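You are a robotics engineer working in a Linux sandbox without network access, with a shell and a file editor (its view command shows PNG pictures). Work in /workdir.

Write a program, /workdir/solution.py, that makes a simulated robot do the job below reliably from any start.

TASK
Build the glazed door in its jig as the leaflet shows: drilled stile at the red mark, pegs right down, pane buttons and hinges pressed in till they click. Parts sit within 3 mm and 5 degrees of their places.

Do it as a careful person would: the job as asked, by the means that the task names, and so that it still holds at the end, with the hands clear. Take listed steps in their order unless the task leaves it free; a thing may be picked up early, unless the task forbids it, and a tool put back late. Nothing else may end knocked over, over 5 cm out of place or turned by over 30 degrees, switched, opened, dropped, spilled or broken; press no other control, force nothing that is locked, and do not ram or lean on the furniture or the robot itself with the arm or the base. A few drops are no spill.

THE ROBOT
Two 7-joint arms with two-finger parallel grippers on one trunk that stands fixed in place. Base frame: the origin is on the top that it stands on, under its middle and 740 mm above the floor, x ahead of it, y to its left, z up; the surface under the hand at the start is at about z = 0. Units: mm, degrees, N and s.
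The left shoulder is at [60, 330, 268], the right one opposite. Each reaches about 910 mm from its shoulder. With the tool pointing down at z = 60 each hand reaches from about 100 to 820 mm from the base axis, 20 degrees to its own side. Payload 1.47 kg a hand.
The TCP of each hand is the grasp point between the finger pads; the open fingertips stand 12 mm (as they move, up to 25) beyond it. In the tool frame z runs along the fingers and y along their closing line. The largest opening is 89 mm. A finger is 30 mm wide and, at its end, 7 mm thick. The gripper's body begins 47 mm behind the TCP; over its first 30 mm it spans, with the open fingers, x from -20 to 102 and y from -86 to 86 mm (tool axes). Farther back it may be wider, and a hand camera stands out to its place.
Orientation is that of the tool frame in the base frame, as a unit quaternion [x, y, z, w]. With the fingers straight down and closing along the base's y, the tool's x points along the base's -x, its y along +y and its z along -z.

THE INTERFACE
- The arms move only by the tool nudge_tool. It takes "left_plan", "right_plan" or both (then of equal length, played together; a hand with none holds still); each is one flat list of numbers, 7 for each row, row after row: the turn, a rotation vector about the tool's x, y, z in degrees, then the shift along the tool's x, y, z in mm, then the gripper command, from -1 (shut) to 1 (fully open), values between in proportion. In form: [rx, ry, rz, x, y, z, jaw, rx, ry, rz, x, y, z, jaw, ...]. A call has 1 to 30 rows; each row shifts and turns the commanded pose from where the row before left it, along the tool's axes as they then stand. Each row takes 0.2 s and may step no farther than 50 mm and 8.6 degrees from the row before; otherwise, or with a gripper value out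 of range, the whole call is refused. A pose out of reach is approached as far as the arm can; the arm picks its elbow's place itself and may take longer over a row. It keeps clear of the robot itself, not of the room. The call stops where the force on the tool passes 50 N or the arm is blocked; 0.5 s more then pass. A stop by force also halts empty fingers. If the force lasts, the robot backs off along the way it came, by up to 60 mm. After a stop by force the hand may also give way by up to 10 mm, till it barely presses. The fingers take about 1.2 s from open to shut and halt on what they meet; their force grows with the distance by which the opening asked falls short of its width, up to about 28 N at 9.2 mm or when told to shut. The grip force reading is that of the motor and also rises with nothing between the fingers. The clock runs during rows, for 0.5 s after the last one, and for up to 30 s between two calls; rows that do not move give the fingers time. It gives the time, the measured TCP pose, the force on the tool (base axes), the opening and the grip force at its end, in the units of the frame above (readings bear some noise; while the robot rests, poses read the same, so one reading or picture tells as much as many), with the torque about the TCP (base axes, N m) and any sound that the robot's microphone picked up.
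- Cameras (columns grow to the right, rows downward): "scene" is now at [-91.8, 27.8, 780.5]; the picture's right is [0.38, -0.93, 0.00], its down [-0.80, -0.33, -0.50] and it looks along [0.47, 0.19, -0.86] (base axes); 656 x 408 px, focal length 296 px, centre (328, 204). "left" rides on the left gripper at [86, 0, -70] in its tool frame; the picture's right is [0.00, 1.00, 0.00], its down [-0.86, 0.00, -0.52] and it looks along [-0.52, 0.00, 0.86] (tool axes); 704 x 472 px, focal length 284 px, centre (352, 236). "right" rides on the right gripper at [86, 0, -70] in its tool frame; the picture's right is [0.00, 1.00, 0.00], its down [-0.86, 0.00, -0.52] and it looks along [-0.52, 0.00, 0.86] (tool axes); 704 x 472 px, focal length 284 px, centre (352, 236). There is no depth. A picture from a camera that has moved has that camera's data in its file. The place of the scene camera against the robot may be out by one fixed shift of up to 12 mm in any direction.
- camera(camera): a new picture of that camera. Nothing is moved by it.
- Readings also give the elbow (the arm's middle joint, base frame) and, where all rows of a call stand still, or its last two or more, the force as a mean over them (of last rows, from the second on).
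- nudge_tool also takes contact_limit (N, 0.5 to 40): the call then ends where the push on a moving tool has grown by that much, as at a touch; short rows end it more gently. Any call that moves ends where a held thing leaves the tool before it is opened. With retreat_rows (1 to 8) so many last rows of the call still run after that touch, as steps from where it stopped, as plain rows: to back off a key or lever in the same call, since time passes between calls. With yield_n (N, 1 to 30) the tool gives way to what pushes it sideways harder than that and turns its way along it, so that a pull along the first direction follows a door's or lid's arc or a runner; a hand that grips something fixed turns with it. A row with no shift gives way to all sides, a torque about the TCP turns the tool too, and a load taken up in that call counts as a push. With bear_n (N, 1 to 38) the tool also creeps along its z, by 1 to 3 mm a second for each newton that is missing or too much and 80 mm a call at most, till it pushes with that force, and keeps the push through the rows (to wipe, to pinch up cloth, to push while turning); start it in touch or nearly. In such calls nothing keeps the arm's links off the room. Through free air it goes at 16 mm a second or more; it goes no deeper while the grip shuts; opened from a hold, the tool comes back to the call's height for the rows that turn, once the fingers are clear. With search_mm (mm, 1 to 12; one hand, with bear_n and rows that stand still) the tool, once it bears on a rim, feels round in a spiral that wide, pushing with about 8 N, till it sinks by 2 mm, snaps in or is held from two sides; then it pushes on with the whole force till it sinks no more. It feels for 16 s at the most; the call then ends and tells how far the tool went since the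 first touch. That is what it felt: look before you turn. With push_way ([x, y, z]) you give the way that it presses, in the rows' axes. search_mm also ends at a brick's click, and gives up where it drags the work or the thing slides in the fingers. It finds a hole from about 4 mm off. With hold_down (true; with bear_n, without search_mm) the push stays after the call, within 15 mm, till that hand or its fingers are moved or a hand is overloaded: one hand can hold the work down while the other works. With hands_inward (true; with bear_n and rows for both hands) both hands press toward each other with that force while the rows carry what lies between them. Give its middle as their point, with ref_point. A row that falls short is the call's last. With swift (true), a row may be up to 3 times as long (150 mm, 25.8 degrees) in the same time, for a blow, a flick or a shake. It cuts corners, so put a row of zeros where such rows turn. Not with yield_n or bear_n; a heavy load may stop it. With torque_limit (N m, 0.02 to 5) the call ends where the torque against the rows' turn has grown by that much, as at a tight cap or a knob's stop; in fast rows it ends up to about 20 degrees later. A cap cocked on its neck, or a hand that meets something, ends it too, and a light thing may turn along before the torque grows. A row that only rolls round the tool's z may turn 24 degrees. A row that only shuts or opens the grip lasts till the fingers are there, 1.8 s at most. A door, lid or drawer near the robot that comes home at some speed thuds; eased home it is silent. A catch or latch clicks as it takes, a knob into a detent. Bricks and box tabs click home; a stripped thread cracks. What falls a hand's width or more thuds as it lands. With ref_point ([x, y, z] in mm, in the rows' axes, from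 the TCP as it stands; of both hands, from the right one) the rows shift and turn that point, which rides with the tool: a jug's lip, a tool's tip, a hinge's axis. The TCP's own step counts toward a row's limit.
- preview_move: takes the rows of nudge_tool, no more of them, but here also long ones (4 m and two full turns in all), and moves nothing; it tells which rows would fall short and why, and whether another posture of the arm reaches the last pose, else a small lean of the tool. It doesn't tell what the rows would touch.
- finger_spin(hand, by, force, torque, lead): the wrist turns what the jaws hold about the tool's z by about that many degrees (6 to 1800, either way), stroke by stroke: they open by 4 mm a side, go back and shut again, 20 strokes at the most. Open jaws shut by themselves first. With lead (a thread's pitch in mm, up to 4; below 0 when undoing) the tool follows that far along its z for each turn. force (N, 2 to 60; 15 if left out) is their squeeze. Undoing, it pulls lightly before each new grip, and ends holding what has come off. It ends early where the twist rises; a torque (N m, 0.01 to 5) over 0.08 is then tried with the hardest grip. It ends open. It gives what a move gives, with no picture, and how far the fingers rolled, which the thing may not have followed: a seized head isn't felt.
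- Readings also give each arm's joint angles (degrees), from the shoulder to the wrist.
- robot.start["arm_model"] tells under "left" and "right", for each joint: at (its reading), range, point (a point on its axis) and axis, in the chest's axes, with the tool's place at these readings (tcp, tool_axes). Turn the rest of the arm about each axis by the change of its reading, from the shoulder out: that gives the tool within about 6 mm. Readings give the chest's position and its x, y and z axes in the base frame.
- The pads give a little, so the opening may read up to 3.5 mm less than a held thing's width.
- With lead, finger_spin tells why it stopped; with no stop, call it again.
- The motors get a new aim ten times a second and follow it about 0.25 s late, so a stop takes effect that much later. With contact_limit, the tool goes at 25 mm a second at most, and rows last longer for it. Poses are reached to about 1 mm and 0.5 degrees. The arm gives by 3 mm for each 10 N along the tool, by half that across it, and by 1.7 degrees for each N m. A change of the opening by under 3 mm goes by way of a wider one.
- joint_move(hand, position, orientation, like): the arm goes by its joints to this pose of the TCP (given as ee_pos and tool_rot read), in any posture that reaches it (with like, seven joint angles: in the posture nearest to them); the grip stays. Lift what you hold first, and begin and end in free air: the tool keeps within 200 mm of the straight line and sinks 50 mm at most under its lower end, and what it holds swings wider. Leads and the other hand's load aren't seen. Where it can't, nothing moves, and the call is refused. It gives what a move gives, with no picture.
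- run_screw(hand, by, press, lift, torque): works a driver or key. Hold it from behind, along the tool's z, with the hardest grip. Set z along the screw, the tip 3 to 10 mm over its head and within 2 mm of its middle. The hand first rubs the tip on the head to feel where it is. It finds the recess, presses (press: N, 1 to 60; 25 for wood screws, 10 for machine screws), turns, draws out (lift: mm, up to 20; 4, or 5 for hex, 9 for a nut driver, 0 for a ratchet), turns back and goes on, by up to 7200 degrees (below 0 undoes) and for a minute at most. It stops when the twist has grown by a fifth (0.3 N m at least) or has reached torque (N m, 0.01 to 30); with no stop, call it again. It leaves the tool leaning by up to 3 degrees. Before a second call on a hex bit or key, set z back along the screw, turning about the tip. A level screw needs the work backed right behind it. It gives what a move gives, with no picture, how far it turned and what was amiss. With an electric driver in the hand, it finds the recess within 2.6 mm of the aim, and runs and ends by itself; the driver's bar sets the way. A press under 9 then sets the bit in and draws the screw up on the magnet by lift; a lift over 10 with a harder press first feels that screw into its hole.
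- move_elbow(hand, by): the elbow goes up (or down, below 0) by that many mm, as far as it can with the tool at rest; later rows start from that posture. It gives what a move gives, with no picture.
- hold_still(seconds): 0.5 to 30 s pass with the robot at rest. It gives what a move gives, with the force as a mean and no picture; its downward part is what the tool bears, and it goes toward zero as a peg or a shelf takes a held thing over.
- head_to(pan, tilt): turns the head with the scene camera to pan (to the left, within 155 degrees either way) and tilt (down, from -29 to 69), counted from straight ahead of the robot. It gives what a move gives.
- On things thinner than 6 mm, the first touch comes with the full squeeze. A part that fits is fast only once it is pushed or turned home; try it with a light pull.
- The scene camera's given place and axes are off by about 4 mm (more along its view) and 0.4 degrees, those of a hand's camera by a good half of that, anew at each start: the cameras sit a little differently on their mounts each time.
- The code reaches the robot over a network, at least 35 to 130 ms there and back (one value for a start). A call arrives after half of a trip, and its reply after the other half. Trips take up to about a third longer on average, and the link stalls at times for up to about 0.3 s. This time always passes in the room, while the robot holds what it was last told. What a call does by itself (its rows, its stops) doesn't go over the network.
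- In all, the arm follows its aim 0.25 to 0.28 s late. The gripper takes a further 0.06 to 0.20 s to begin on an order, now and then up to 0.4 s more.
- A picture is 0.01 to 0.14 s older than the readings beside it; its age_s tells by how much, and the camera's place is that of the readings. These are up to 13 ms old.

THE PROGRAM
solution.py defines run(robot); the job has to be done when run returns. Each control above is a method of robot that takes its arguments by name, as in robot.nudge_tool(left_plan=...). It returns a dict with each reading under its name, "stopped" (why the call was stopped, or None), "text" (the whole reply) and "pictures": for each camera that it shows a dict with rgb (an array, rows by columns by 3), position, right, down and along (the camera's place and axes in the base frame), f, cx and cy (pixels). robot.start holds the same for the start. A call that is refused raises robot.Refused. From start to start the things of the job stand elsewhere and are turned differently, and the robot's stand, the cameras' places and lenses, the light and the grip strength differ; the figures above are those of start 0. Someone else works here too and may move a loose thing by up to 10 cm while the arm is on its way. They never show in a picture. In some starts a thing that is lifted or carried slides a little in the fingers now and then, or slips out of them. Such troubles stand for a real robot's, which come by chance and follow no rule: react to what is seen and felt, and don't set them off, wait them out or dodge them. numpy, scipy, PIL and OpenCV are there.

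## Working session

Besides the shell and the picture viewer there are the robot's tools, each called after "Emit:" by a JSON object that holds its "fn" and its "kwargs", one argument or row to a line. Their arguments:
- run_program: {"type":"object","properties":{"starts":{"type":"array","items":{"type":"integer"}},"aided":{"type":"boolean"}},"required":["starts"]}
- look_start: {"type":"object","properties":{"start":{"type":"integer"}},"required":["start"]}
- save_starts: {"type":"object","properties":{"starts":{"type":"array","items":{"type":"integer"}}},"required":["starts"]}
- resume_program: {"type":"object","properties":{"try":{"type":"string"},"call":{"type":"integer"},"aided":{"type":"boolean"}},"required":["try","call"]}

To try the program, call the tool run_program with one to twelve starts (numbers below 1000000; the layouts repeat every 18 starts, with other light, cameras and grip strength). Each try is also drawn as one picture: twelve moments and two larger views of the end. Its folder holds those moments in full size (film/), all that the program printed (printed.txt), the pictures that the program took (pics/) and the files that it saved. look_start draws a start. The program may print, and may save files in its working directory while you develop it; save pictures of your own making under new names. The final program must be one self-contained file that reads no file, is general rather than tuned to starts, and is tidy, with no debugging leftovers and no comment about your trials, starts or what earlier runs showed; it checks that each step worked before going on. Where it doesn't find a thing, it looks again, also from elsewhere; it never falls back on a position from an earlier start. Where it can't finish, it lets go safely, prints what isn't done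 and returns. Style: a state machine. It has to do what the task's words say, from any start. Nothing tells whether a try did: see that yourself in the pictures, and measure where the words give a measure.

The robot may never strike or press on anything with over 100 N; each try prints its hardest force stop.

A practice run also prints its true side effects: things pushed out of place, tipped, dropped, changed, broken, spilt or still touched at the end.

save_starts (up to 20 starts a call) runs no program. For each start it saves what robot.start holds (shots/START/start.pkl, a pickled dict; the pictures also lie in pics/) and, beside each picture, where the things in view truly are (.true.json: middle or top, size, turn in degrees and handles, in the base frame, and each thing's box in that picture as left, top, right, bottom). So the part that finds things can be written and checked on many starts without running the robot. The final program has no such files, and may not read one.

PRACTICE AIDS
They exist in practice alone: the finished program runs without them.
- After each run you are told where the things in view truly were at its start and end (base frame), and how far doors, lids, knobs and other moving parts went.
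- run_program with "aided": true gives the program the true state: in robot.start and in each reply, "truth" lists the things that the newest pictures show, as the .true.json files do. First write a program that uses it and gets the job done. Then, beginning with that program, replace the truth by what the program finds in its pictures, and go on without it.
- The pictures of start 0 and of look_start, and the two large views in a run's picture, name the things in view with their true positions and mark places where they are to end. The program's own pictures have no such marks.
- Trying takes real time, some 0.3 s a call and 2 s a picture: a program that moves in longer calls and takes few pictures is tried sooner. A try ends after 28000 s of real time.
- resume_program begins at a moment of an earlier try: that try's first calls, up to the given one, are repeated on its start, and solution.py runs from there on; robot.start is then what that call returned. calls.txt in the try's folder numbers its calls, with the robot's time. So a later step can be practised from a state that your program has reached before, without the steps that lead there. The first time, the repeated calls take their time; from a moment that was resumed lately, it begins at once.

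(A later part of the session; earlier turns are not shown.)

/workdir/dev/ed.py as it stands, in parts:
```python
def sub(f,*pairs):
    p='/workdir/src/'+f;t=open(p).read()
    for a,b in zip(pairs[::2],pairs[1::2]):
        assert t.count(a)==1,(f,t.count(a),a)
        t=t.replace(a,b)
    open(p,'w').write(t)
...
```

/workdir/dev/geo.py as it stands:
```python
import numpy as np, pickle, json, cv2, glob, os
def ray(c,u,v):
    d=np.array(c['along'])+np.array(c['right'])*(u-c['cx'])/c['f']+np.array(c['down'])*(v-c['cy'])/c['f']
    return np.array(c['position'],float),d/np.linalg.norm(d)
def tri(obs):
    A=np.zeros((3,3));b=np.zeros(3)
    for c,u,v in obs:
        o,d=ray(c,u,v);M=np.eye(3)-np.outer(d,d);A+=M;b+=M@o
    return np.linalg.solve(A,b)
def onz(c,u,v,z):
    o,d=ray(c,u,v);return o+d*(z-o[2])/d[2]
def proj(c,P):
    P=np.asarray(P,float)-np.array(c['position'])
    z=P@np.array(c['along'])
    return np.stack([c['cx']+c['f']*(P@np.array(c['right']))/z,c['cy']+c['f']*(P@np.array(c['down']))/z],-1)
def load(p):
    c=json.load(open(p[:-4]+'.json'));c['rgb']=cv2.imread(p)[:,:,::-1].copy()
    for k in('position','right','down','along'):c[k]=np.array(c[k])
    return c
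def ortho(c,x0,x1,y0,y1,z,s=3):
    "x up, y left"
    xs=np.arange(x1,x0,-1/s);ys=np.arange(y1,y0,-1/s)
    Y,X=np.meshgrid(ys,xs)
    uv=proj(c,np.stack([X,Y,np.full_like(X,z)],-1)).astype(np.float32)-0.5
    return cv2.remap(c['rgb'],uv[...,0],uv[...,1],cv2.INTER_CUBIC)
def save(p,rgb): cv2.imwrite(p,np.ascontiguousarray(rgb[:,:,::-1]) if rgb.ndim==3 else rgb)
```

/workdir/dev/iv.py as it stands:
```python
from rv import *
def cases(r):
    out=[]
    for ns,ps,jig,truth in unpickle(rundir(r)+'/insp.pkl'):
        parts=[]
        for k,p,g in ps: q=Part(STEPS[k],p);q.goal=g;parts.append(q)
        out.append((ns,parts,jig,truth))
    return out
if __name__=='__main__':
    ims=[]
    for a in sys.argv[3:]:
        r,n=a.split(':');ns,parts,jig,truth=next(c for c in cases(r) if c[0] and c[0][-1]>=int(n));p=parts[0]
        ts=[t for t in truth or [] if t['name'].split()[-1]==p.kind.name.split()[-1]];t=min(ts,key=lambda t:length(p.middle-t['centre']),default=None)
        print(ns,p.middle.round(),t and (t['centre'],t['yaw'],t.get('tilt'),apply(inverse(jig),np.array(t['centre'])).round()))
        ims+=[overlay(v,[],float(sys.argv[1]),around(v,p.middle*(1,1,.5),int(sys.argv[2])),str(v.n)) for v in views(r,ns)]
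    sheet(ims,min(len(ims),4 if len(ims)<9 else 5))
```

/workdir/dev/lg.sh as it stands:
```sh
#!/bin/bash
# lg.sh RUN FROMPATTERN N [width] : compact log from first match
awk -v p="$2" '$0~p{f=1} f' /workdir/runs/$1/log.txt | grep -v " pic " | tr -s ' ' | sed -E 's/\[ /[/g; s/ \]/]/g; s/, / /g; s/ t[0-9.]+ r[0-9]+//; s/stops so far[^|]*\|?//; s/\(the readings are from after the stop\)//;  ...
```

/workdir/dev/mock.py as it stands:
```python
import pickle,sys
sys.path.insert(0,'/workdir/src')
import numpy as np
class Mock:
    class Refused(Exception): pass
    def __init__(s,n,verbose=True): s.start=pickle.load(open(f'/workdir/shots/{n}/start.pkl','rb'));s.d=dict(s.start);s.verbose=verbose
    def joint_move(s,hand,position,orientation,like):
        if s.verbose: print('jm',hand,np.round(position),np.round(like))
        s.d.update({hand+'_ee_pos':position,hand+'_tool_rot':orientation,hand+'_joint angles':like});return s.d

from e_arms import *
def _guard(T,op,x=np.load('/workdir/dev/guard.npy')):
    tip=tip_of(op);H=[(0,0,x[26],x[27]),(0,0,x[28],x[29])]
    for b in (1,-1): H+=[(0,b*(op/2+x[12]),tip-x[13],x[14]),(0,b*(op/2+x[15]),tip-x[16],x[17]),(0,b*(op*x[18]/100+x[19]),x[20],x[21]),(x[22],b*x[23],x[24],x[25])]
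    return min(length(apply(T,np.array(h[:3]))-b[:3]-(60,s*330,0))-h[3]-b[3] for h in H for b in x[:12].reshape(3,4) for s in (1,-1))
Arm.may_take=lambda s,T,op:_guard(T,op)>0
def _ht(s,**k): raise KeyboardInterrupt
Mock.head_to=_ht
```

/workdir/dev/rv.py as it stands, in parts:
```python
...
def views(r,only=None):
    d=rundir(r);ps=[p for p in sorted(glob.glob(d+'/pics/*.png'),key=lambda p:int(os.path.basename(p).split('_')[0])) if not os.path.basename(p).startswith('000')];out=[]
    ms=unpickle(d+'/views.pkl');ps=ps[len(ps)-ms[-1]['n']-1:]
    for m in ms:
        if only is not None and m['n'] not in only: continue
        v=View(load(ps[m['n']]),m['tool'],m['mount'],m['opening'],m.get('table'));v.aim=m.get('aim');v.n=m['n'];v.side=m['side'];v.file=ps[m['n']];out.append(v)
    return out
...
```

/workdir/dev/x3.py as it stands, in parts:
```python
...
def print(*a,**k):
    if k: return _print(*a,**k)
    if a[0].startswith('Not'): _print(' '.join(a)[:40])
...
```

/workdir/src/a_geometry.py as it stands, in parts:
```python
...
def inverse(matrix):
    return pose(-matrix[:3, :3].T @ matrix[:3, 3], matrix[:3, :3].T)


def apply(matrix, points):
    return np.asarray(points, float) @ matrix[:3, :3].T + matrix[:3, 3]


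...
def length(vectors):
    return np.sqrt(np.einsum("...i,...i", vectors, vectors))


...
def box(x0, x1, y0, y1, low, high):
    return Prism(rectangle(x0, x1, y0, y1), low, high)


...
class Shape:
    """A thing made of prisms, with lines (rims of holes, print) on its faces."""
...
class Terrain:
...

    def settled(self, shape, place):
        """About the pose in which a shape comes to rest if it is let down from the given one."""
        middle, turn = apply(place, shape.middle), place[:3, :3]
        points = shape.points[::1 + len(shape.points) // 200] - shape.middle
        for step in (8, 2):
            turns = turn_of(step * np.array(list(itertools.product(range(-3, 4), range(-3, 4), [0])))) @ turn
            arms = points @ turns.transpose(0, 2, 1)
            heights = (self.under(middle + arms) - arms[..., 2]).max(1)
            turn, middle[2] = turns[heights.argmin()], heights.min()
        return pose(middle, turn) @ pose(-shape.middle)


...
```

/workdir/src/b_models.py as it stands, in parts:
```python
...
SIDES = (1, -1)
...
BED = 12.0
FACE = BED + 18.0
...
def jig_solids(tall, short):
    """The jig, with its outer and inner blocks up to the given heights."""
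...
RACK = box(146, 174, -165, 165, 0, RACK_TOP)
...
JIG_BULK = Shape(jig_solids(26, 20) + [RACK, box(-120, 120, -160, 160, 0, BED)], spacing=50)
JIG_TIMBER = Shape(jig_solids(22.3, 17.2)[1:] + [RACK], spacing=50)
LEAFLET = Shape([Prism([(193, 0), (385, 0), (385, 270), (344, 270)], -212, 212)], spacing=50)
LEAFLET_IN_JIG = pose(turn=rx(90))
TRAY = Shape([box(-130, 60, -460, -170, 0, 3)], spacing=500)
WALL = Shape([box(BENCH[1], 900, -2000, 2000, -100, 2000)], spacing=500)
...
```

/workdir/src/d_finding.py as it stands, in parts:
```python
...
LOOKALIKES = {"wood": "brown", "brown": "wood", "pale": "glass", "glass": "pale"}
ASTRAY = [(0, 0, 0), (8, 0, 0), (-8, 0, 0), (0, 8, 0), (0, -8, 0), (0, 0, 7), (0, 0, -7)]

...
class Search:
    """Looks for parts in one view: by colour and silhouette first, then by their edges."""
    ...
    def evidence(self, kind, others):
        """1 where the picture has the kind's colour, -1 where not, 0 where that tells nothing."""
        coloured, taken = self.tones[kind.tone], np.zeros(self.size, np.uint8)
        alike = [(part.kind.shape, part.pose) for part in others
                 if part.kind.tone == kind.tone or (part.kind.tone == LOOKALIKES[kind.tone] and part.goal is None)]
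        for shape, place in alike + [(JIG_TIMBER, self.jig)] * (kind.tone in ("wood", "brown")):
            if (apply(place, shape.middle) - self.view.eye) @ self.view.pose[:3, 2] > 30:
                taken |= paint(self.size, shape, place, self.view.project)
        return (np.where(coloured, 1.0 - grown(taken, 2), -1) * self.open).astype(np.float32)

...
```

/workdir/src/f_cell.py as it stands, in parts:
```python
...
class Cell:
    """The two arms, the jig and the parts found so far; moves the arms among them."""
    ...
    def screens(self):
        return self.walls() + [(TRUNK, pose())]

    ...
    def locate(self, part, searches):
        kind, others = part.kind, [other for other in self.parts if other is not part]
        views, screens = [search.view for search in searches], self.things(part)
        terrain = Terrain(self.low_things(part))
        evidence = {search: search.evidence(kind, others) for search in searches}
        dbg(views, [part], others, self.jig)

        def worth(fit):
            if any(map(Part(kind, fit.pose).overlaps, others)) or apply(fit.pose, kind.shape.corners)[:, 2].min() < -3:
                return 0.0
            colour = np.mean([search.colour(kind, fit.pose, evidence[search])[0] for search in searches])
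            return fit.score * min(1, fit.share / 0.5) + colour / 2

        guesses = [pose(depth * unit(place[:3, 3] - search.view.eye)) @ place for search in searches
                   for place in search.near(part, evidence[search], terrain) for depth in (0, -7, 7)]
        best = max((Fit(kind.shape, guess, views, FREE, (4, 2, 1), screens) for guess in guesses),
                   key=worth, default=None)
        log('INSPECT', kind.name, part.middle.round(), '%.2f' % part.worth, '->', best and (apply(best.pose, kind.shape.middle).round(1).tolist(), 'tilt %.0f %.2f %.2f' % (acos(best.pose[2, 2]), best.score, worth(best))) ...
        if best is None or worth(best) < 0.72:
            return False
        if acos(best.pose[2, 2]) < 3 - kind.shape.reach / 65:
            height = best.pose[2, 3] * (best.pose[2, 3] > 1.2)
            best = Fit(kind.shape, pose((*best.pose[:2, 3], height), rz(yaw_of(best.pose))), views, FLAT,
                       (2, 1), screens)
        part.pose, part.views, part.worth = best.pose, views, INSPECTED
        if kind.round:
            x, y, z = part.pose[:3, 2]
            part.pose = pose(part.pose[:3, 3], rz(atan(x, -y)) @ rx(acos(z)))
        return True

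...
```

```bash
cd /workdir && cat src/e_arms.py
```

```text
from d_finding import *
# --------------------------------------------------------------------------- the arms

UPPER_ARM = np.array([52.5, 0, 293])
FOREARM = np.array([-77.5, 0, 342.5])
WRIST = np.array([-76, 0, 246.8])
STILL = np.zeros((6, 2))


class Trouble(Exception):
    """A step didn't go as planned."""


class Arm:
    """One arm: its kinematics, its hand and its camera."""

    def __init__(self, robot, side):
        self.robot, self.side = robot, side
        model = robot.start["arm_model"][side]
        self.shoulder = np.array(robot.start["chest position"]) + model["point"][0]
        self.limits = np.array(model["range"]).T
        self.mirror = np.array([-1, 1, -1, 1, -1, 1, -1.0]) if side == "left" else np.ones(7)
        self.mount, self.offsets, self.asked, self.clicks, self.refused = MOUNT, [], WIDE, 0, []
        self.table = table_colour(View(robot.start["pictures"][side]))
        self.note(robot.start)
        self.aim = self.pose

    # ----- kinematics

    def forward(self, joints):
        """Tool poses, elbows and wrists for rows of joint angles."""
        q = (np.atleast_2d(joints) * self.mirror).T
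        upper = rz(q[0]) @ ry(q[1]) @ rz(q[2])
        lower = upper @ ry(q[3])
        last = lower @ rz(q[4]) @ ry(q[5])
        elbows = self.shoulder + upper @ UPPER_ARM
        wrists = elbows + lower @ FOREARM
        tools = np.tile(np.eye(4), (len(elbows), 1, 1))
        tools[:, :3, :3], tools[:, :3, 3] = last @ rz(q[6] + 180), wrists + last @ WRIST
        return tools, elbows, wrists

    def solutions(self, tool):
        """Joint angles that reach a tool pose, for many settings of the last joint."""
        q7 = np.tile(np.arange(-168, 169, 3.0), 2)
        branch = np.repeat(SIDES, len(q7) // 2)
        last = tool[:3, :3] @ rz(-q7 - 180)
        out = tool[:3, 3] - last @ WRIST - self.shoulder
        spans, out = length(out), unit(out)
        a, b = length(UPPER_ARM), length(FOREARM)
        bend = (spans ** 2 - a * a - b * b) / (2 * a * b)
        q4 = atan(UPPER_ARM[0], UPPER_ARM[2]) - atan(FOREARM[0], FOREARM[2]) + acos(bend)
        whole, seen = UPPER_ARM + ry(q4) @ FOREARM, np.einsum("nji,nj->ni", last, out)
        swing = np.cos(np.radians(q4 - atan(whole[:, 0], whole[:, 2]))) / length(seen[:, ::2])
        q6 = wrap(atan(-seen[:, 0], seen[:, 2]) + branch * acos(swing))
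        fifth = last @ ry(-q6)
        hinge = unit(np.cross(out, fifth[:, :, 2]))
        lower = np.stack([np.cross(hinge, fifth[:, :, 2]), hinge, fifth[:, :, 2]], -1)
        upper, twist = lower @ ry(-q4), lower.transpose(0, 2, 1) @ fifth
        q = np.c_[atan(upper[:, 1, 2], upper[:, 0, 2]), acos(upper[:, 2, 2]),
                  atan(upper[:, 2, 1], -upper[:, 2, 0]), q4, atan(twist[:, 1, 0], twist[:, 0, 0]), q6, q7]
        q = q[(bend < 0.975) & (np.abs(swing) < 1)]
        other = wrap(q * (1, -1, 1, 1, 1, 1, 1) + (180, 0, 180, 0, 0, 0, 0))
        q = np.vstack([q, other]) * self.mirror
        return q[((q > self.limits[0] + 3) & (q < self.limits[1] - 3)).all(1)]

    def follow(self, tools):
        """The postures by which the arm follows tool poses from where it is, or None."""
        joints, found = self.joints, []
        marks = np.vstack([150 * np.eye(3), np.zeros(3)])
        for tool in tools:
            for _ in range(4):
                places = carried(self.forward(joints + 0.01 * np.eye(8, 7))[0], marks).reshape(8, -1)
                miss = apply(tool, marks).ravel() - places[7]
                step = np.linalg.lstsq((places[:7] - places[7]).T / 0.01, miss, rcond=0.01)[0]
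                joints = np.clip(joints + np.clip(step, -8, 8), self.limits[0] + 3, self.limits[1] - 3)
            if np.abs(miss).max() > 0.5:
                return None
            found.append(joints)
        return np.array(found)

    def strain(self, joints):
        """How awkward postures are: elbow out to the side, or a joint near its limit."""
        room = np.minimum(joints - self.limits[0], self.limits[1] - joints)
        return ((joints / (250, np.inf, 70, np.inf, 110, np.inf, 400)) ** 2).sum(-1) \
            + 0.5 * np.exp(-(room - 3) / 6).sum(-1) + np.exp(-(joints[..., 3] - 45) / 25)

    def balls(self, joints, opening):
        """Middles and radii of balls that fill the arm and the hand, for rows of joint angles."""
        tools, elbows, wrists = self.forward(joints)
        hand = hand_balls(opening)
        links = [(self.shoulder + elbows) / 2, elbows]
        links += [elbows + part * (wrists - elbows) for part in (0.25, 0.5, 0.75, 1)]
        middles = np.concatenate([np.stack(links, 1), carried(tools, hand[:, :3])], 1)
        return middles, np.r_[70, 85, 70, 55, 55, 62, hand[:, 3]]

    def body(self, joints, margin):
        """The arm in a posture, as a thing (shape, pose)."""
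        middles, radii = self.balls(joints, self.opening)
        tip, axle = self.forward(joints)[0][:, :3, 3], rz(joints[0] * self.mirror[0]) @ (0, 48, 0)
        return Balls(np.vstack([middles[0], tip, self.shoulder + axle, self.shoulder - axle]),
                     np.r_[radii, 55, 55, 55] + margin), pose()

    # ----- calls to the robot

    def note(self, reply):
        def reading(name):
            return np.array(reply[f"{self.side}_{name}"], float)

        self.pose = pose(reading("ee_pos"), Rotation.from_quat(reading("tool_rot")).as_matrix())
        self.joints, self.force = reading("joint angles"), reading("ft_force")
        self.opening = float(reading("grip_width"))
        self.stopped = reply["stopped"]
        self.listen(reply)

    def listen(self, reply):
        heard = reply["text"].partition("heard:")[2].partition("\n")[0]
        self.clicks += "snap" in heard or "click" in heard
        return reply

    def may_take(self, tool, opening):
        """False if the robot finds a tool pose too near the foot of an arm."""
        if length(tool[:2, 3] - ARM_FEET).min() > 215:
            return True
        step = inverse(self.aim) @ tool
        row = np.r_[vector_of(step), step[:3, 3], 2 * min(opening, WIDE) / WIDE - 1].tolist()
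        text = self.robot.preview_move(**{f"{self.side}_plan": row})["text"]
        return "no clear posture" not in text or "other arm" in text

    def swing(self, joints, tool):
        """Go by the joints to a tool pose."""
        self.note(self.robot.joint_move(
            hand=self.side, position=tool[:3, 3].tolist(), like=joints.tolist(),
            orientation=Rotation.from_matrix(tool[:3, :3]).as_quat().tolist()))
        self.aim = self.pose if self.stopped else tool

    def play(self, rows, **options):
        jaw = 2 * self.asked / WIDE - 1
        plan = [float(value) for row in rows for value in (*row, jaw)]
        self.note(self.robot.nudge_tool(**{f"{self.side}_plan": plan}, **options))

    def slide(self, *targets, pace=15.0, rest=0, **options):
        """Go in straight lines through tool poses, pace mm a row. True if it got there."""
        rows, here = [], self.aim
        for target in targets:
            start, (distance, angle) = here, gap(here, target)
            change = np.r_[target[:3, 3] - start[:3, 3], vector_of(target @ inverse(start))]
            count = int(max(distance / pace, angle / 6)) + 1
            for k in range(1, count + 1):
                there = moved(start, change * k / count)
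                step, here = inverse(here) @ there, there
                rows.append(np.r_[vector_of(step), step[:3, 3]])
        rows += [np.zeros(6)] * rest
        for first in range(0, len(rows), 30):
            self.play(rows[first:first + 30], **options)
            if self.stopped:
                break
        reached = not self.stopped and max(gap(self.pose, here)) < 4
        self.aim = here if reached else self.pose
        return reached

    def bear(self, force, path=STILL, **options):
        """Press straight down, while the tool follows a level path of offsets."""
        steps = np.diff(path, axis=0, prepend=0) @ self.aim[:2, :3]
        self.play(np.c_[0 * steps, steps], bear_n=force, push_way=(-self.aim[2, :3]).tolist(), **options)
        self.aim = self.pose

    def grip(self, opening):
        self.asked = float(np.clip(opening, 0, WIDE))
        self.play([np.zeros(6)])

    @property
    def holds(self):
        return self.opening > self.asked + 3

    def view_of(self, picture):
        """The camera's given place is steadier than the tool's, but shifted against it."""
        tool = reported_pose(picture) @ inverse(MOUNT)
        self.offsets.append(self.pose[:3, 3] - tool[:3, 3])
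        return View(picture, pose(self.offset) @ tool, self.mount, self.opening, self.table)

    @property
    def offset(self):
        return np.median(self.offsets, 0)

    def look(self):
        return self.view_of(self.listen(self.robot.camera(camera=self.side))["pictures"][self.side])


def carried(tools, points):
    """Points of the tool frame, at each of several tool poses."""
    return points @ tools[:, :3, :3].transpose(0, 2, 1) + tools[:, None, :3, 3]


def level_ways(start, end):
    """Rows of tool poses from one to above another: straight or in a bow, turning either way, early or late."""
    turn, shift = end[:3, :3] @ start[:3, :3].T, (end - start)[:3, 3] * (1, 1, 0)
    yaw = wrap(2 * atan(*Rotation.from_matrix(turn).as_quat()[2:]))
    tilt = vector_of(rz(-yaw) @ turn)
    for spin, bow, (first, last) in itertools.product(
            (yaw, yaw - np.copysign(360, yaw)), (0, 60, -60, 130, -130, 220, -220), ((0, 1), (0, 0.6), (0.4, 1))):
        count = max(np.hypot(length(shift), 3 * bow) / 20, (abs(spin) + length(tilt)) / (last - first) / 5.9)
        part = np.linspace(0, 1, int(count) + 3)[:, None]
        turned = np.clip((part - first) / (last - first), 0, 1)
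        tools = np.tile(start, (len(part), 1, 1))
        tools[:, :3, 3] += part * shift + np.sin(np.pi * part) * bow * unit(np.cross(UP, shift))
        tools[:, :3, :3] = rz(spin * turned[:, 0]) @ turn_of(turned * tilt) @ start[:3, :3]
        yield tools


def pointing(yaw, lean=0.0):
    """The tool's turn with the fingers down, leaning toward yaw, and the camera behind them."""
    return rz(yaw) @ ry(180 - lean)


class Space:
    """The free room for one arm among things (shape, pose)."""

    def __init__(self, arm, things):
        self.arm = arm
        self.things = [(shape, inverse(place)) for shape, place in things]

    def around(self, point, radius):
        """The same room with only the things near a point."""
        return Space(self.arm, [(shape, inverse(into)) for shape, into in self.things
                                if shape.distance(apply(into, [point]))[0] < radius])

    def distances(self, points, limit=130.0, table=True):
        """How far each point is from the nearest thing or the table, up to the limit."""
        flat = points.reshape(-1, 3)
        least = np.minimum(flat[:, 2], limit) if table else np.full(len(flat), float(limit))
        for shape, into in self.things:
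            local = apply(into, flat)
            near = np.flatnonzero(length(local - shape.middle) < shape.reach + limit)
            if len(near):
                least[near] = np.minimum(least[near], shape.distance(local[near]))
        return least.reshape(points.shape[:-1])

    def arm_room(self, joints, opening):
        middles, radii = self.arm.balls(joints, opening)
        return (self.distances(middles[:, 1:]) - radii[1:]).min(1)

    def posture(self, tool, opening, near=None, pull=1 / 400):
        """The easiest clear joint angles for a tool pose and their cost, or None."""
        joints = self.arm.solutions(tool)
        if not len(joints) or length(tool[:3, 3] - self.arm.shoulder) < 155 \
                or any(np.less(gap(tool, refused), (22, 12)).all() for refused in self.arm.refused):
            return None
        away = np.abs(joints - (self.arm.joints if near is None else near))
        costs = self.arm.strain(joints) + away.max(1) * pull
        order = np.argsort(costs)[:24]
        room = self.arm_room(joints[order], opening)
        costs = np.where(room > 3, costs[order] + 0.5 * np.exp(-np.maximum(room, 0) / 10), np.inf)
        return (joints[order[costs.argmin()]], costs.min()) if costs.min() < np.inf else None

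    def rooms(self, joints, load):
        """For rows of joint angles: the room under what the hand carries, round it and round the arm."""
        points = carried(self.arm.forward(joints)[0], np.vstack([finger_points(self.arm.opening)[::3], load]))
        return np.c_[points[..., 2].min(1) / 5.5, self.distances(points, 20).min(1),
                     self.arm_room(joints, self.arm.opening)]

    def passable(self, start, end, load, needed):
        count = int(np.abs((end - start) * (1, 1, 1, 1, 0.7, 0.7, 0.4)).max() / 1.5) + 4
        joints = np.linspace(start, end, count)
        places = self.arm.forward(joints)[0][:, :3, 3]
        return length(places - np.linspace(places[0], places[-1], count)).max() < 170 \
            and places[:, 2].min() > min(places[0, 2], places[-1, 2]) - 40 \
            and (self.rooms(joints, load) > needed).all()

    def waypoints(self, start, end):
        """Postures to go by: above both ends and between them, and a lattice with the tool down."""
        arm, found = self.arm, []
        for part, height in itertools.product((0, 0.33, 0.5, 0.67, 1), (130, 190, 280, 400)):
            joints = start + part * (end - start)
            tool = arm.forward(joints)[0][0]
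            above = self.posture(raised(tool, height - tool[2, 3]), arm.opening, joints, 1 / 20)
            found += [above[0]] if above else []
        for heading, (shoulder, elbow), roll in itertools.product(
                range(-90, 106, 15), ((-60, 150), (-50, 125), (-40, 150), (-25, 120), (-15, 140), (5, 105)),
                (start[6], (start[6] + end[6]) / 2, end[6])):
            found.append([heading, shoulder, 0, elbow, 0, 180 - shoulder - elbow, roll])
        return np.array(found, float)

    def route(self, end, load, barred):
        """Postures that lead to the end posture without touching anything, by none of the barred legs."""
        start = self.arm.joints
        needed = np.minimum(self.rooms(np.array([start, end]), load).min(0) - 1, 12)

        def free(a, b):
            return all(np.abs(leg - np.r_[a, b]).max() > 12 for leg in barred) and self.passable(a, b, load, needed)

        if free(start, end):
            return [end]
        nodes = self.waypoints(start, end)
        nodes = np.vstack([start, end, nodes[(self.rooms(nodes, load) > needed).all(1)]])
        costs = length((nodes[:, None] - nodes) * (1, 1, 1, 1, 0.5, 0.5, 0.3)) + 25
        for _ in range(2000):
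            before, path = dijkstra(costs, indices=1, return_predecessors=True)[1], [0]
            while path[-1] > 1 or len(path) == 1:
                path.append(before[path[-1]])
            if path[-1] < 0:
                break
            blocked = next((leg for leg in zip(path, path[1:]) if not free(*nodes[list(leg)])), None)
            if blocked is None:
                return list(nodes[path[1:]])
            costs[blocked] = costs[blocked[::-1]] = 0
        return None
```

```bash
cd /workdir && cat dev/ed.py | head -20; cat dev/rv.py | head -60; ls dev; ls runs | tail -8
```

```text
def sub(f,*pairs):
    p='/workdir/src/'+f;t=open(p).read()
    for a,b in zip(pairs[::2],pairs[1::2]):
        assert t.count(a)==1,(f,t.count(a),a)
        t=t.replace(a,b)
    open(p,'w').write(t)
def between(f,a,b,new):
    p='/workdir/src/'+f;t=open(p).read();i=t.index(a);j=t.index(b,i+1) if b else len(t)
    open(p,'w').write(t[:i]+new+t[j:])
import sys,glob,pickle;sys.path.insert(0,'/workdir/src')
import importlib,os
for _f in sorted(glob.glob('/workdir/src/[a-z]_*.py')):
    try: globals().update({k:v for k,v in vars(importlib.import_module(os.path.basename(_f)[:-3])).items() if not k.startswith('__')})
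    except Exception as e: print('import',_f,repr(e))
from geo import load,save
np.set_printoptions(suppress=True,precision=2,linewidth=200)
def rundir(r): return sorted(glob.glob(f'/workdir/runs/{r}') or glob.glob(f'/workdir/runs/{r}*'))[0]
def unpickle(p):
    out=[]
    with open(p,'rb') as f:
        while True:
            try: out.append(pickle.load(f))
            except EOFError: return out
def views(r,only=None):
    d=rundir(r);ps=[p for p in sorted(glob.glob(d+'/pics/*.png'),key=lambda p:int(os.path.basename(p).split('_')[0])) if not os.path.basename(p).startswith('000')];out=[]
    ms=unpickle(d+'/views.pkl');ps=ps[len(ps)-ms[-1]['n']-1:]
    for m in ms:
        if only is not None and m['n'] not in only: continue
        v=View(load(ps[m['n']]),m['tool'],m['mount'],m['opening'],m.get('table'));v.aim=m.get('aim');v.n=m['n'];v.side=m['side'];v.file=ps[m['n']];out.append(v)
    return out
def sheet(ims,cols,p='/workdir/view/v.png'):
    H=max(i.shape[0] for i in ims);W=max(i.shape[1] for i in ims)
    ims=[np.pad(i,((0,H-i.shape[0]),(0,W-i.shape[1]),(0,0))) for i in ims]
    while len(ims)%cols: ims.append(ims[0]*0)
    save(p,np.vstack([np.hstack(ims[i:i+cols]) for i in range(0,len(ims),cols)]))
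def overlay(v,things,sc=1,crop=None,label=None,screens=()):
    x0,y0,x1,y1=crop if crop is not None else (0,0,v.rgb.shape[1],v.rgb.shape[0])
    im=cv2.resize(v.rgb[y0:y1,x0:x1],None,fx=sc,fy=sc,interpolation=cv2.INTER_CUBIC if sc>1 else cv2.INTER_AREA)
    for i,(s,p) in enumerate(things):
        t=Trace(v,s,p,screens)
        for u in (v.project(apply(p,t.points))-(x0,y0)+.5)*sc-.5:
            if 0<=u[0]<im.shape[1]-1 and 0<=u[1]<im.shape[0]-1: im[int(u[1]+.5),int(u[0]+.5)]=[(255,0,0),(0,0,255),(255,0,255),(0,255,255)][i%4]
    if label: cv2.putText(im,label,(2,12),0,0.42,(255,0,0),1)
    return im
def around(v,p,r):
    u=v.project(np.asarray(p,float)).astype(int);u=np.clip(u,r,np.array(v.rgb.shape[1::-1])-r);return (u[0]-r,u[1]-r,u[0]+r,u[1]+r)
import builtins
def P(T): return f'{np.round(T[:3,3],1)} r{np.round(vector_of(T),1)}'
builtins.log=builtins.dbg=lambda *a:None;builtins.P=P
build.py
c0.py
cal.py
ed.py
fit0.py
fit2.py
fitjig.py
fitparts.py
geo.py
guard.npy
hook.py
iv.py
jig.pkl
k0.py
kin0.py
lay
lg.sh
lib0.py
mklay.py
mock.py
rv.py
s.sh
sheet.py
show.py
sm.py
sm.sh
smoke.py
st.py
sv.py
t1.py
t_find.py
t_jig.py
t_odd.py
t_plan.py
tr.py
x1.py
x2.py
x3.py
x4.py
019_start1
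020_start37
020_start43
020_start49
020_start53
021_start1
022_start37
022_start43
```

```bash
cd /workdir && cat dev/st.py; cat > dev/t_loc.py <<'EOF'
from iv import *
import time
from st import cell_at
def relocate(a,show=False):
    r,n=a.split(':');ns,parts,jig,truth=next(c for c in cases(r) if c[0] and c[0][-1]>=int(n));p=parts[0]
    cell=Cell.__new__(Cell);cell.jig=jig;cell.parts=parts
    ts=[t for t in truth or [] if t['name'].split()[-1]==p.kind.name.split()[-1]]
    builtins.log=lambda *a:print('   ',*a)
    t0=time.time();ok=cell.locate(p,[Search(v,jig,cell.screens()) for v in views(r,ns)])
    t=min(ts,key=lambda t:length(p.middle-t['centre']),default=None)
    print(a,ok,t and (t['centre'],t.get('tilt'),apply(inverse(jig),np.array(t['centre'])).round(), round(float(length(p.middle-t['centre'])),1)),'%.1fs'%(time.time()-t0))
if __name__=='__main__':
    for a in sys.argv[1:]:
        if ':' in a: relocate(a)
        else:
            r,k=a.split('/')
            for c in cases(r):
                if c[0] and k in c[1][0].kind.name: relocate(f'{r}:{c[0][-1]}')
EOF
cd dev; OMP_NUM_THREADS=1 timeout 550 python3 t_loc.py 022_start37/peg 022_start43/peg 2>&1 | cut -c1-150 | tail -60
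```

```text
from rv import *
from mock import Mock
def cell_at(r,n=None):
    d=rundir(r);n=n or max(int(os.path.basename(f)[5:-4]) for f in glob.glob(d+'/state*.pkl'))
    c=Cell(Mock(int(d.split('start')[-1])%18,False));c.jig,arms,ps,c.last=pickle.load(open(f'{d}/state{n}.pkl','rb'))
    for k,p,g,w,nom in ps:
        q=Part(STEPS[k],p,w);q.goal=None if g is None else q.kind.goals[g];q.nominal=nom;c.parts.append(q)
    return c
    INSPECT peg [395. 173.  81.] 0.00 -> ([417.2, 172.6, 12.2], 'tilt 54 0.43 0.69')
022_start37:47 False ([417.0, 172.0, 12.0], 54, array([137., 111.,  12.]), 72.7) 1.9s
    INSPECT peg [381.  83.  20.] 0.00 -> ([384.2, 41.3, 28.7], 'tilt 91 0.39 0.66')
022_start37:110 False ([440.0, 81.0, 21.0], 0, array([160.,  20.,  21.]), 58.9) 2.1s
    INSPECT peg [386.  58.  34.] 0.00 -> ([384.6, 64.9, 29.3], 'tilt 89 0.42 0.59')
022_start37:184 False ([440.0, 81.0, 21.0], 0, array([160.,  20.,  21.]), 59.7) 1.8s
    INSPECT peg [381.  42.  20.] 0.00 -> ([384.6, 46.6, 30.0], 'tilt 91 0.43 0.58')
022_start37:203 False ([440.0, 81.0, 21.0], 0, array([160.,  20.,  21.]), 71.0) 1.7s
    INSPECT peg [418. 173.  17.] 0.00 -> ([414.8, 174.5, 7.1], 'tilt 103 0.42 0.60')
022_start37:219 False ([417.0, 172.0, 12.0], 54, array([137., 111.,  12.]), 5.1) 1.7s
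    INSPECT peg [381.  81.  20.] 0.00 -> ([396.0, 79.6, 14.8], 'tilt 90 0.50 0.56')
022_start37:221 False ([440.0, 81.0, 21.0], 0, array([160.,  20.,  21.]), 59.3) 1.6s
    INSPECT peg [380.  75.  20.] 0.00 -> ([384.2, 68.6, 29.1], 'tilt 90 0.38 0.60')
022_start37:230 False ([440.0, 81.0, 21.0], 0, array([160.,  20.,  21.]), 59.9) 1.8s
    INSPECT peg [409.  24.  70.] 0.00 -> ([408.5, 24.1, 17.3], 'tilt 1 0.51 0.82')
022_start37:257 True ([408.0, 24.0, 17.0], 0, array([128., -37.,  17.]), 0.5) 2.1s
    INSPECT peg [415. 181.   4.] 0.00 -> ([410.7, 170.1, 14.8], 'tilt 50 0.29 0.44')
022_start37:291 False ([417.0, 172.0, 12.0], 54, array([137., 111.,  12.]), 12.4) 1.6s
    INSPECT peg [388.  87.  34.] 0.00 -> ([386.2, 87.6, 34.5], 'tilt 90 0.33 0.46')
022_start37:318 False ([440.0, 123.0, 21.0], 0, array([160.,  62.,  21.]), 64.5) 1.7s
    INSPECT peg [388.  61.  34.] 0.00 -> ([384.4, 64.5, 29.2], 'tilt 92 0.39 0.57')
022_start37:358 False ([440.0, 123.0, 21.0], 0, array([160.,  62.,  21.]), 81.7) 1.7s
    INSPECT peg [415. 182.   4.] 0.00 -> ([386.6, 95.3, 36.4], 'tilt 91 0.39 0.52')
022_start37:375 False ([417.0, 172.0, 12.0], 54, array([137., 111.,  12.]), 12.9) 1.7s
    INSPECT peg [380.  53.  20.] 0.00 -> ([384.2, 55.0, 29.7], 'tilt 90 0.42 0.59')
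022_start37:417 False ([440.0, 123.0, 21.0], 0, array([160.,  62.,  21.]), 91.7) 1.9s
    INSPECT peg [387. 251.  69.] 0.00 -> ([387.4, 250.8, 17.4], 'tilt 0 0.78 1.16')
022_start37:434 True ([387.0, 251.0, 17.0], 0, array([108., 190.,  17.]), 0.4) 1.8s
    INSPECT peg [389.  36.  34.] 0.00 -> ([379.7, 51.6, 20.5], 'tilt 92 0.38 0.62')
022_start37:471 False ([360.0, -60.0, 29.0], 0, array([  80., -121.,   29.]), 100.8) 2.1s
    INSPECT peg [385.  51.  34.] 0.00 -> ([384.2, 70.6, 28.6], 'tilt 88 0.34 0.57')
022_start37:482 False ([360.0, -60.0, 29.0], 0, array([  80., -121.,   29.]), 113.7) 1.8s
    INSPECT peg [386.  23.  34.] 0.00 -> ([385.3, 25.6, 31.2], 'tilt 81 0.41 0.59')
022_start37:531 False ([360.0, -60.0, 29.0], 0, array([  80., -121.,   29.]), 87.2) 2.0s
    INSPECT peg [ 503. -168.   82.] 0.00 -> ([494.0, -168.1, 30.4], 'tilt 2 0.40 0.55')
022_start43:56 False ([503.0, -167.0, 42.0], 0, array([107., 116.,  42.]), 40.2) 1.9s
    INSPECT peg [487. -96.   4.] 0.00 -> ([547.1, -151.9, 2.1], 'tilt 91 0.73 0.57')
022_start43:70 False ([518.0, -108.0, 21.0], 0, array([160., 147.,  21.]), 37.7) 1.2s
    INSPECT peg [ 647. -337.   81.] 0.00 -> ([635.3, -334.3, 31.9], 'tilt 5 0.37 0.56')
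022_start43:116 False ([647.0, -337.0, 47.0], 0, array([  89., -106.,   47.]), 34.3) 2.1s
    INSPECT peg [ 629. -322.   17.] 0.00 -> ([652.0, -346.7, 37.0], 'tilt 88 0.37 0.56')
022_start43:121 False ([647.0, -337.0, 47.0], 0, array([  89., -106.,   47.]), 37.7) 1.8s
    INSPECT peg [ 646. -354.   17.] 0.00 -> ([647.3, -336.9, 43.4], 'tilt 55 0.33 0.55')
022_start43:131 False ([647.0, -337.0, 47.0], 0, array([  89., -106.,   47.]), 34.4) 1.7s
    INSPECT peg [ 622. -322.   17.] 0.00 -> ([643.6, -335.5, 37.9], 'tilt 49 0.33 0.60')
022_start43:137 False ([647.0, -337.0, 47.0], 0, array([  89., -106.,   47.]), 42.1) 2.3s
    INSPECT peg [ 632. -325.   17.] 0.00 -> ([653.0, -347.6, 28.1], 'tilt 12 0.22 0.38')
022_start43:142 False ([647.0, -337.0, 47.0], 0, array([  89., -106.,   47.]), 35.7) 1.8s
    INSPECT peg [ 646. -352.   17.] 0.00 -> ([647.0, -336.5, 44.0], 'tilt 55 0.33 0.55')
022_start43:152 False ([647.0, -337.0, 47.0], 0, array([  89., -106.,   47.]), 33.7) 2.0s
    INSPECT peg [ 558. -223.   34.] 0.00 -> ([539.9, -158.2, 4.3], 'tilt 91 0.55 0.77')
022_start43:365 True ([540.0, -158.0, 4.0], 90, array([140.,  96.,   4.]), 0.4) 1.9s
```

```bash
cd /workdir/dev && python3 - <<'EOF'
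from ed import *
sub('a_geometry.py','''    def settled(self, shape, place):
        """About the pose in which a shape comes to rest if it is let down from the given one."""''',
'''    def settled(self, shape, place, tilts=(8, 2)):
        """About the pose in which a shape comes to rest if it is let down, tipping by steps of these sizes."""''',
'for step in (8, 2):\n            turns','for step in tilts:\n            turns')
sub('b_models.py','JIG_TIMBER = Shape(jig_solids(22.3, 17.2)[1:] + [RACK], spacing=50)\n',
'''JIG_TIMBER = Shape(jig_solids(22.3, 17.2)[1:] + [RACK], spacing=50)
DOOR_SIDES = Shape([side for a in SIDES for side in (box(a * 99, a * 100, -140, 140, BED, FACE),
                                                     box(-100, 100, a * 139, a * 140, BED, FACE))], spacing=50)
''')
sub('d_finding.py','''        for shape, place in alike + [(JIG_TIMBER, self.jig)] * (kind.tone in ("wood", "brown")):
''','''        for shape, place in alike + [(shape, self.jig) for shape in FIXTURES.get(kind.tone, ())]:
''','ASTRAY = [','FIXTURES = {"wood": [JIG_TIMBER], "brown": [JIG_TIMBER, DOOR_SIDES]}\nASTRAY = [',
'''        guesses = [part.pose] + [place for _, place in rated[:10]] \\
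''','''        guesses = [part.pose, terrain.settled(kind.shape, part.pose, [0])] + [place for _, place in rated[:10]] \\
''')
EOF
OMP_NUM_THREADS=1 timeout 550 python3 t_loc.py 022_start37:47 022_start37:110 022_start37:219 022_start37:291 022_start37:375 022_start43/peg 2>&1 | cut -c1-130 | tail -60; python3 iv.py 3 45 022_start43:56 022_start43:116 022_start37:47 022_start37:219
```

```text
    INSPECT peg [395. 173.  81.] 0.00 -> ([417.2, 172.6, 12.2], 'tilt 54 0.43 0.69')
022_start37:47 False ([417.0, 172.0, 12.0], 54, array([137., 111.,  12.]), 72.7) 1.9s
    INSPECT peg [381.  83.  20.] 0.00 -> ([384.3, 87.2, 29.0], 'tilt 105 0.31 0.46')
022_start37:110 False ([440.0, 81.0, 21.0], 0, array([160.,  20.,  21.]), 58.9) 1.5s
    INSPECT peg [418. 173.  17.] 0.00 -> ([414.8, 174.5, 7.1], 'tilt 103 0.42 0.60')
022_start37:219 False ([417.0, 172.0, 12.0], 54, array([137., 111.,  12.]), 5.1) 1.5s
    INSPECT peg [415. 181.   4.] 0.00 -> ([410.7, 170.1, 14.8], 'tilt 50 0.29 0.44')
022_start37:291 False ([417.0, 172.0, 12.0], 54, array([137., 111.,  12.]), 12.4) 1.6s
    INSPECT peg [415. 182.   4.] 0.00 -> ([417.1, 171.7, 11.3], 'tilt 114 0.29 0.46')
022_start37:375 False ([417.0, 172.0, 12.0], 54, array([137., 111.,  12.]), 12.9) 1.6s
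    INSPECT peg [ 503. -168.   82.] 0.00 -> ([502.2, -166.4, 41.8], 'tilt 1 0.61 0.77')
022_start43:56 True ([503.0, -167.0, 42.0], 0, array([107., 116.,  42.]), 1.1) 1.8s
    INSPECT peg [487. -96.   4.] 0.00 -> ([547.1, -151.9, 2.1], 'tilt 91 0.73 0.57')
022_start43:70 False ([518.0, -108.0, 21.0], 0, array([160., 147.,  21.]), 37.7) 1.2s
    INSPECT peg [ 647. -337.   81.] 0.00 -> ([647.5, -337.1, 47.9], 'tilt 1 0.74 1.04')
022_start43:116 True ([647.0, -337.0, 47.0], 0, array([  89., -106.,   47.]), 1.0) 1.7s
    INSPECT peg [ 629. -322.   17.] 0.00 -> ([652.0, -346.7, 37.0], 'tilt 88 0.37 0.56')
022_start43:121 False ([647.0, -337.0, 47.0], 0, array([  89., -106.,   47.]), 37.7) 1.9s
    INSPECT peg [ 646. -354.   17.] 0.00 -> ([647.3, -336.9, 43.4], 'tilt 55 0.33 0.55')
022_start43:131 False ([647.0, -337.0, 47.0], 0, array([  89., -106.,   47.]), 34.4) 1.7s
    INSPECT peg [ 622. -322.   17.] 0.00 -> ([643.6, -335.5, 37.9], 'tilt 49 0.33 0.60')
022_start43:137 False ([647.0, -337.0, 47.0], 0, array([  89., -106.,   47.]), 42.1) 2.1s
    INSPECT peg [ 632. -325.   17.] 0.00 -> ([653.0, -347.6, 28.1], 'tilt 12 0.22 0.38')
022_start43:142 False ([647.0, -337.0, 47.0], 0, array([  89., -106.,   47.]), 35.7) 1.8s
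    INSPECT peg [ 646. -352.   17.] 0.00 -> ([646.9, -336.5, 44.1], 'tilt 54 0.32 0.54')
022_start43:152 False ([647.0, -337.0, 47.0], 0, array([  89., -106.,   47.]), 33.7) 2.6s
    INSPECT peg [ 558. -223.   34.] 0.00 -> ([539.9, -158.2, 4.3], 'tilt 91 0.55 0.77')
022_start43:365 True ([540.0, -158.0, 4.0], 90, array([140.,  96.,   4.]), 0.4) 2.0s
[55, 56] [ 503. -168.   82.] ([503.0, -167.0, 42.0], -73.0, 0, array([107., 116.,  42.]))
[115, 116] [ 647. -337.   81.] ([647.0, -337.0, 47.0], -60.0, 0, array([  89., -106.,   47.]))
[46, 47] [395. 173.  81.] ([417.0, 172.0, 12.0], -115.0, 54, array([137., 111.,  12.]))
[218, 219] [418. 173.  17.] ([417.0, 172.0, 12.0], -115.0, 54, array([137., 111.,  12.]))
```

View /workdir/view/v.png

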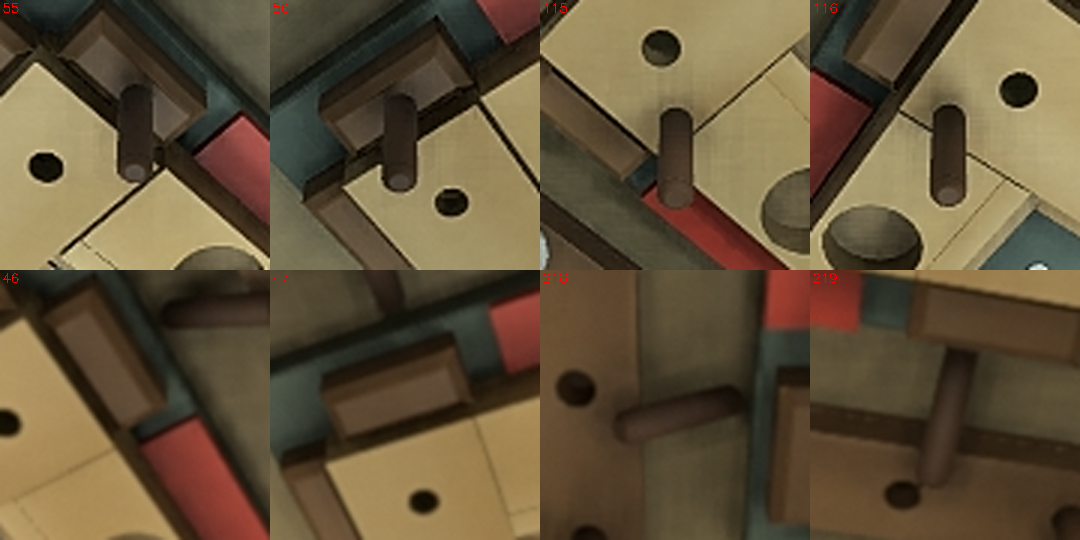

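```bash
cd /workdir/dev && python3 - <<'EOF'
from ed import *
sub('f_cell.py','worth(best) < 0.72','worth(best) < 0.66')
EOF
cd ..; grep -n "PLACED long\|PLACED short" runs/022_start37/log.txt | cut -c1-120; dev/lg.sh 022_start37 "PLACED long" 400 120 | grep -v "nudge\|joint_move\|predicted\|preview" | head -70
```

```text
2871:PLACED long bar [-0.4  0.9  0. ] r[ 0.  0. -0.] 0.82 0.97
3133:PLACED short bar [-0.4  0.   0. ] r[ 0.  0. -0.] 0.77 0.99
PLACED long bar [-0.4 0.9 0.] r[0. 0. -0.] 0.82 0.97
STATE choose 1593
STATE approach 1593 short bar left [32. -0. 28.] lean 0 cost 2.0 
 #1595 joint l [444.3 -253.8 89.4] F [-0.3 0.0 0.3] w 37.8 [52 58 9 53 -8 70 -86] 
sight [-0.4 -0.4 0.] r[0. 0. 0.1] 2.27
STATE pick 1597
sight [-0.2 0.1 0.] r[0. 0. 0.] 2.11
STATE carry 1601
held [-0.5 -0.1 0.1] r[-0.1 0.1 -0.] 0.62 0.63
TROUBLE TD
STATE recover 1606
STATE look_again 1608
 #1609 joint l [395.8 -189.2 199.6] F [0.6 1.0 0.5] w 26.9 [59 26 2 90 -13 60 -113] 
 #1611 joint l [419.7 -176.6 200.5] F [0.8 -1.0 0.1] w 26.9 [54 31 1 78 -1 70 -45] 
INSPECT short bar [417. -189. 66.] 2.18 -> ([415.4 -192.2 8.3] 'tilt 1 0.77 1.26')
STATE find_parts 1612
STATE choose 1612
STATE approach 1612 short bar right [32. 0. 28.] lean 0 cost 1.6 
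 #1613 joint l [461.6 32.5 400.6] F [-0.5 1.1 0.2] w 26.9 [36 6 0 81 0 93 -30] 
 #1614 joint l [153.2 330.6 562.5] F [-0.1 -0.3 0.6] w 26.9 [0 -45 0 90 0 135 0] 
 #1616 joint r [398.4 -218.6 89.8] F [0.1 0.9 -0.5] w 38.0 [17 -8 1 151 0 36 -39] 
sight [0.3 -0. 0.] r[0. 0. -0.1] 2.34
STATE pick 1618
sight [-0.1 -0.2 0.] r[0. 0. 0.1] 2.26
STATE carry 1622
held [-0.2 -0. -0.9] r[0.1 -0.5 -0.3] 0.76 0.77
STATE line_up 1624
held [-0.5 -0. -0.9] r[0. -0. -0.2] 0.82 0.81
 host [-0.3 0.2] [0.8 0.7] [0.3 -0.2]
STATE insert 1626
held [-0.6 -0. -0.9] r[0. -0. -0.2] 0.85 0.85
 host [-0.4 -0.2] [0.7 0.4] [0.3 -0.1]
short [1.44 -0.43 13.13]
shortW [1.84 -0.43 7.23]
shortS [0.04 -0.93 0.73]
SLID [-2. -0. -2.7] r[-0.1 5.7 -0.] 0.55 0.87
held [-2.9 -0. -3.3] r[-0.1 5.7 -0.] 0.87 0.87
proud 12.4
STATE lift_again 1631
STATE line_up 1632
held [-3. -0.1 -3.2] r[-0.1 5.9 -0.] 0.83 0.83
 host [-0.7 -0.4] [0.1 -0.7] [0.3 -0.1]
STATE insert 1634
held [-2.7 -0.1 -3.3] r[-0.2 5.8 -0.] 0.86 0.86
 host [-0.5 -0.4] [0.3 -0.7] [0.5 -0.1]
short [0.13 -0.11 8.85]
shortW [0.73 -0.01 2.45]
shortS [-0.67 1.19 2.65]
shortW [0.33 1.09 2.35]
shortS [0.73 -0.61 2.65]
held [-2.8 -0. -3.5] r[-0.1 5.7 0.1] 0.83 0.82
proud 3.6
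STATE lift_again 1641
STATE line_up 1642
held [-2.7 -0.1 -3.4] r[-0.1 5.7 0.] 0.83 0.83
 host [-0.3 -0.3] [0. -0.5] [0.5 -0.1]
STATE insert 1644
held [-2.8 -0.1 -3.4] r[-0.2 5.7 0.] 0.85 0.85
 host [-0.2 -0.3] [0. -0.5] [0.4 -0.7]
short [-0.64 -0.65 12.94]
shortW [0.76 -0.35 2.64]
shortS [-0.34 0.75 2.34]
shortW [-0.84 0.65 2.34]
shortS [-1.14 0.85 2.44]
held [-2.6 -0. -3.6] r[-0.2 5.6 -0.9] 0.79 0.79
proud 4.8
STATE lift_again 1651
TROUBLE the short bar doesn't go into its place
STATE recover 1651
 #1653 prev 
```

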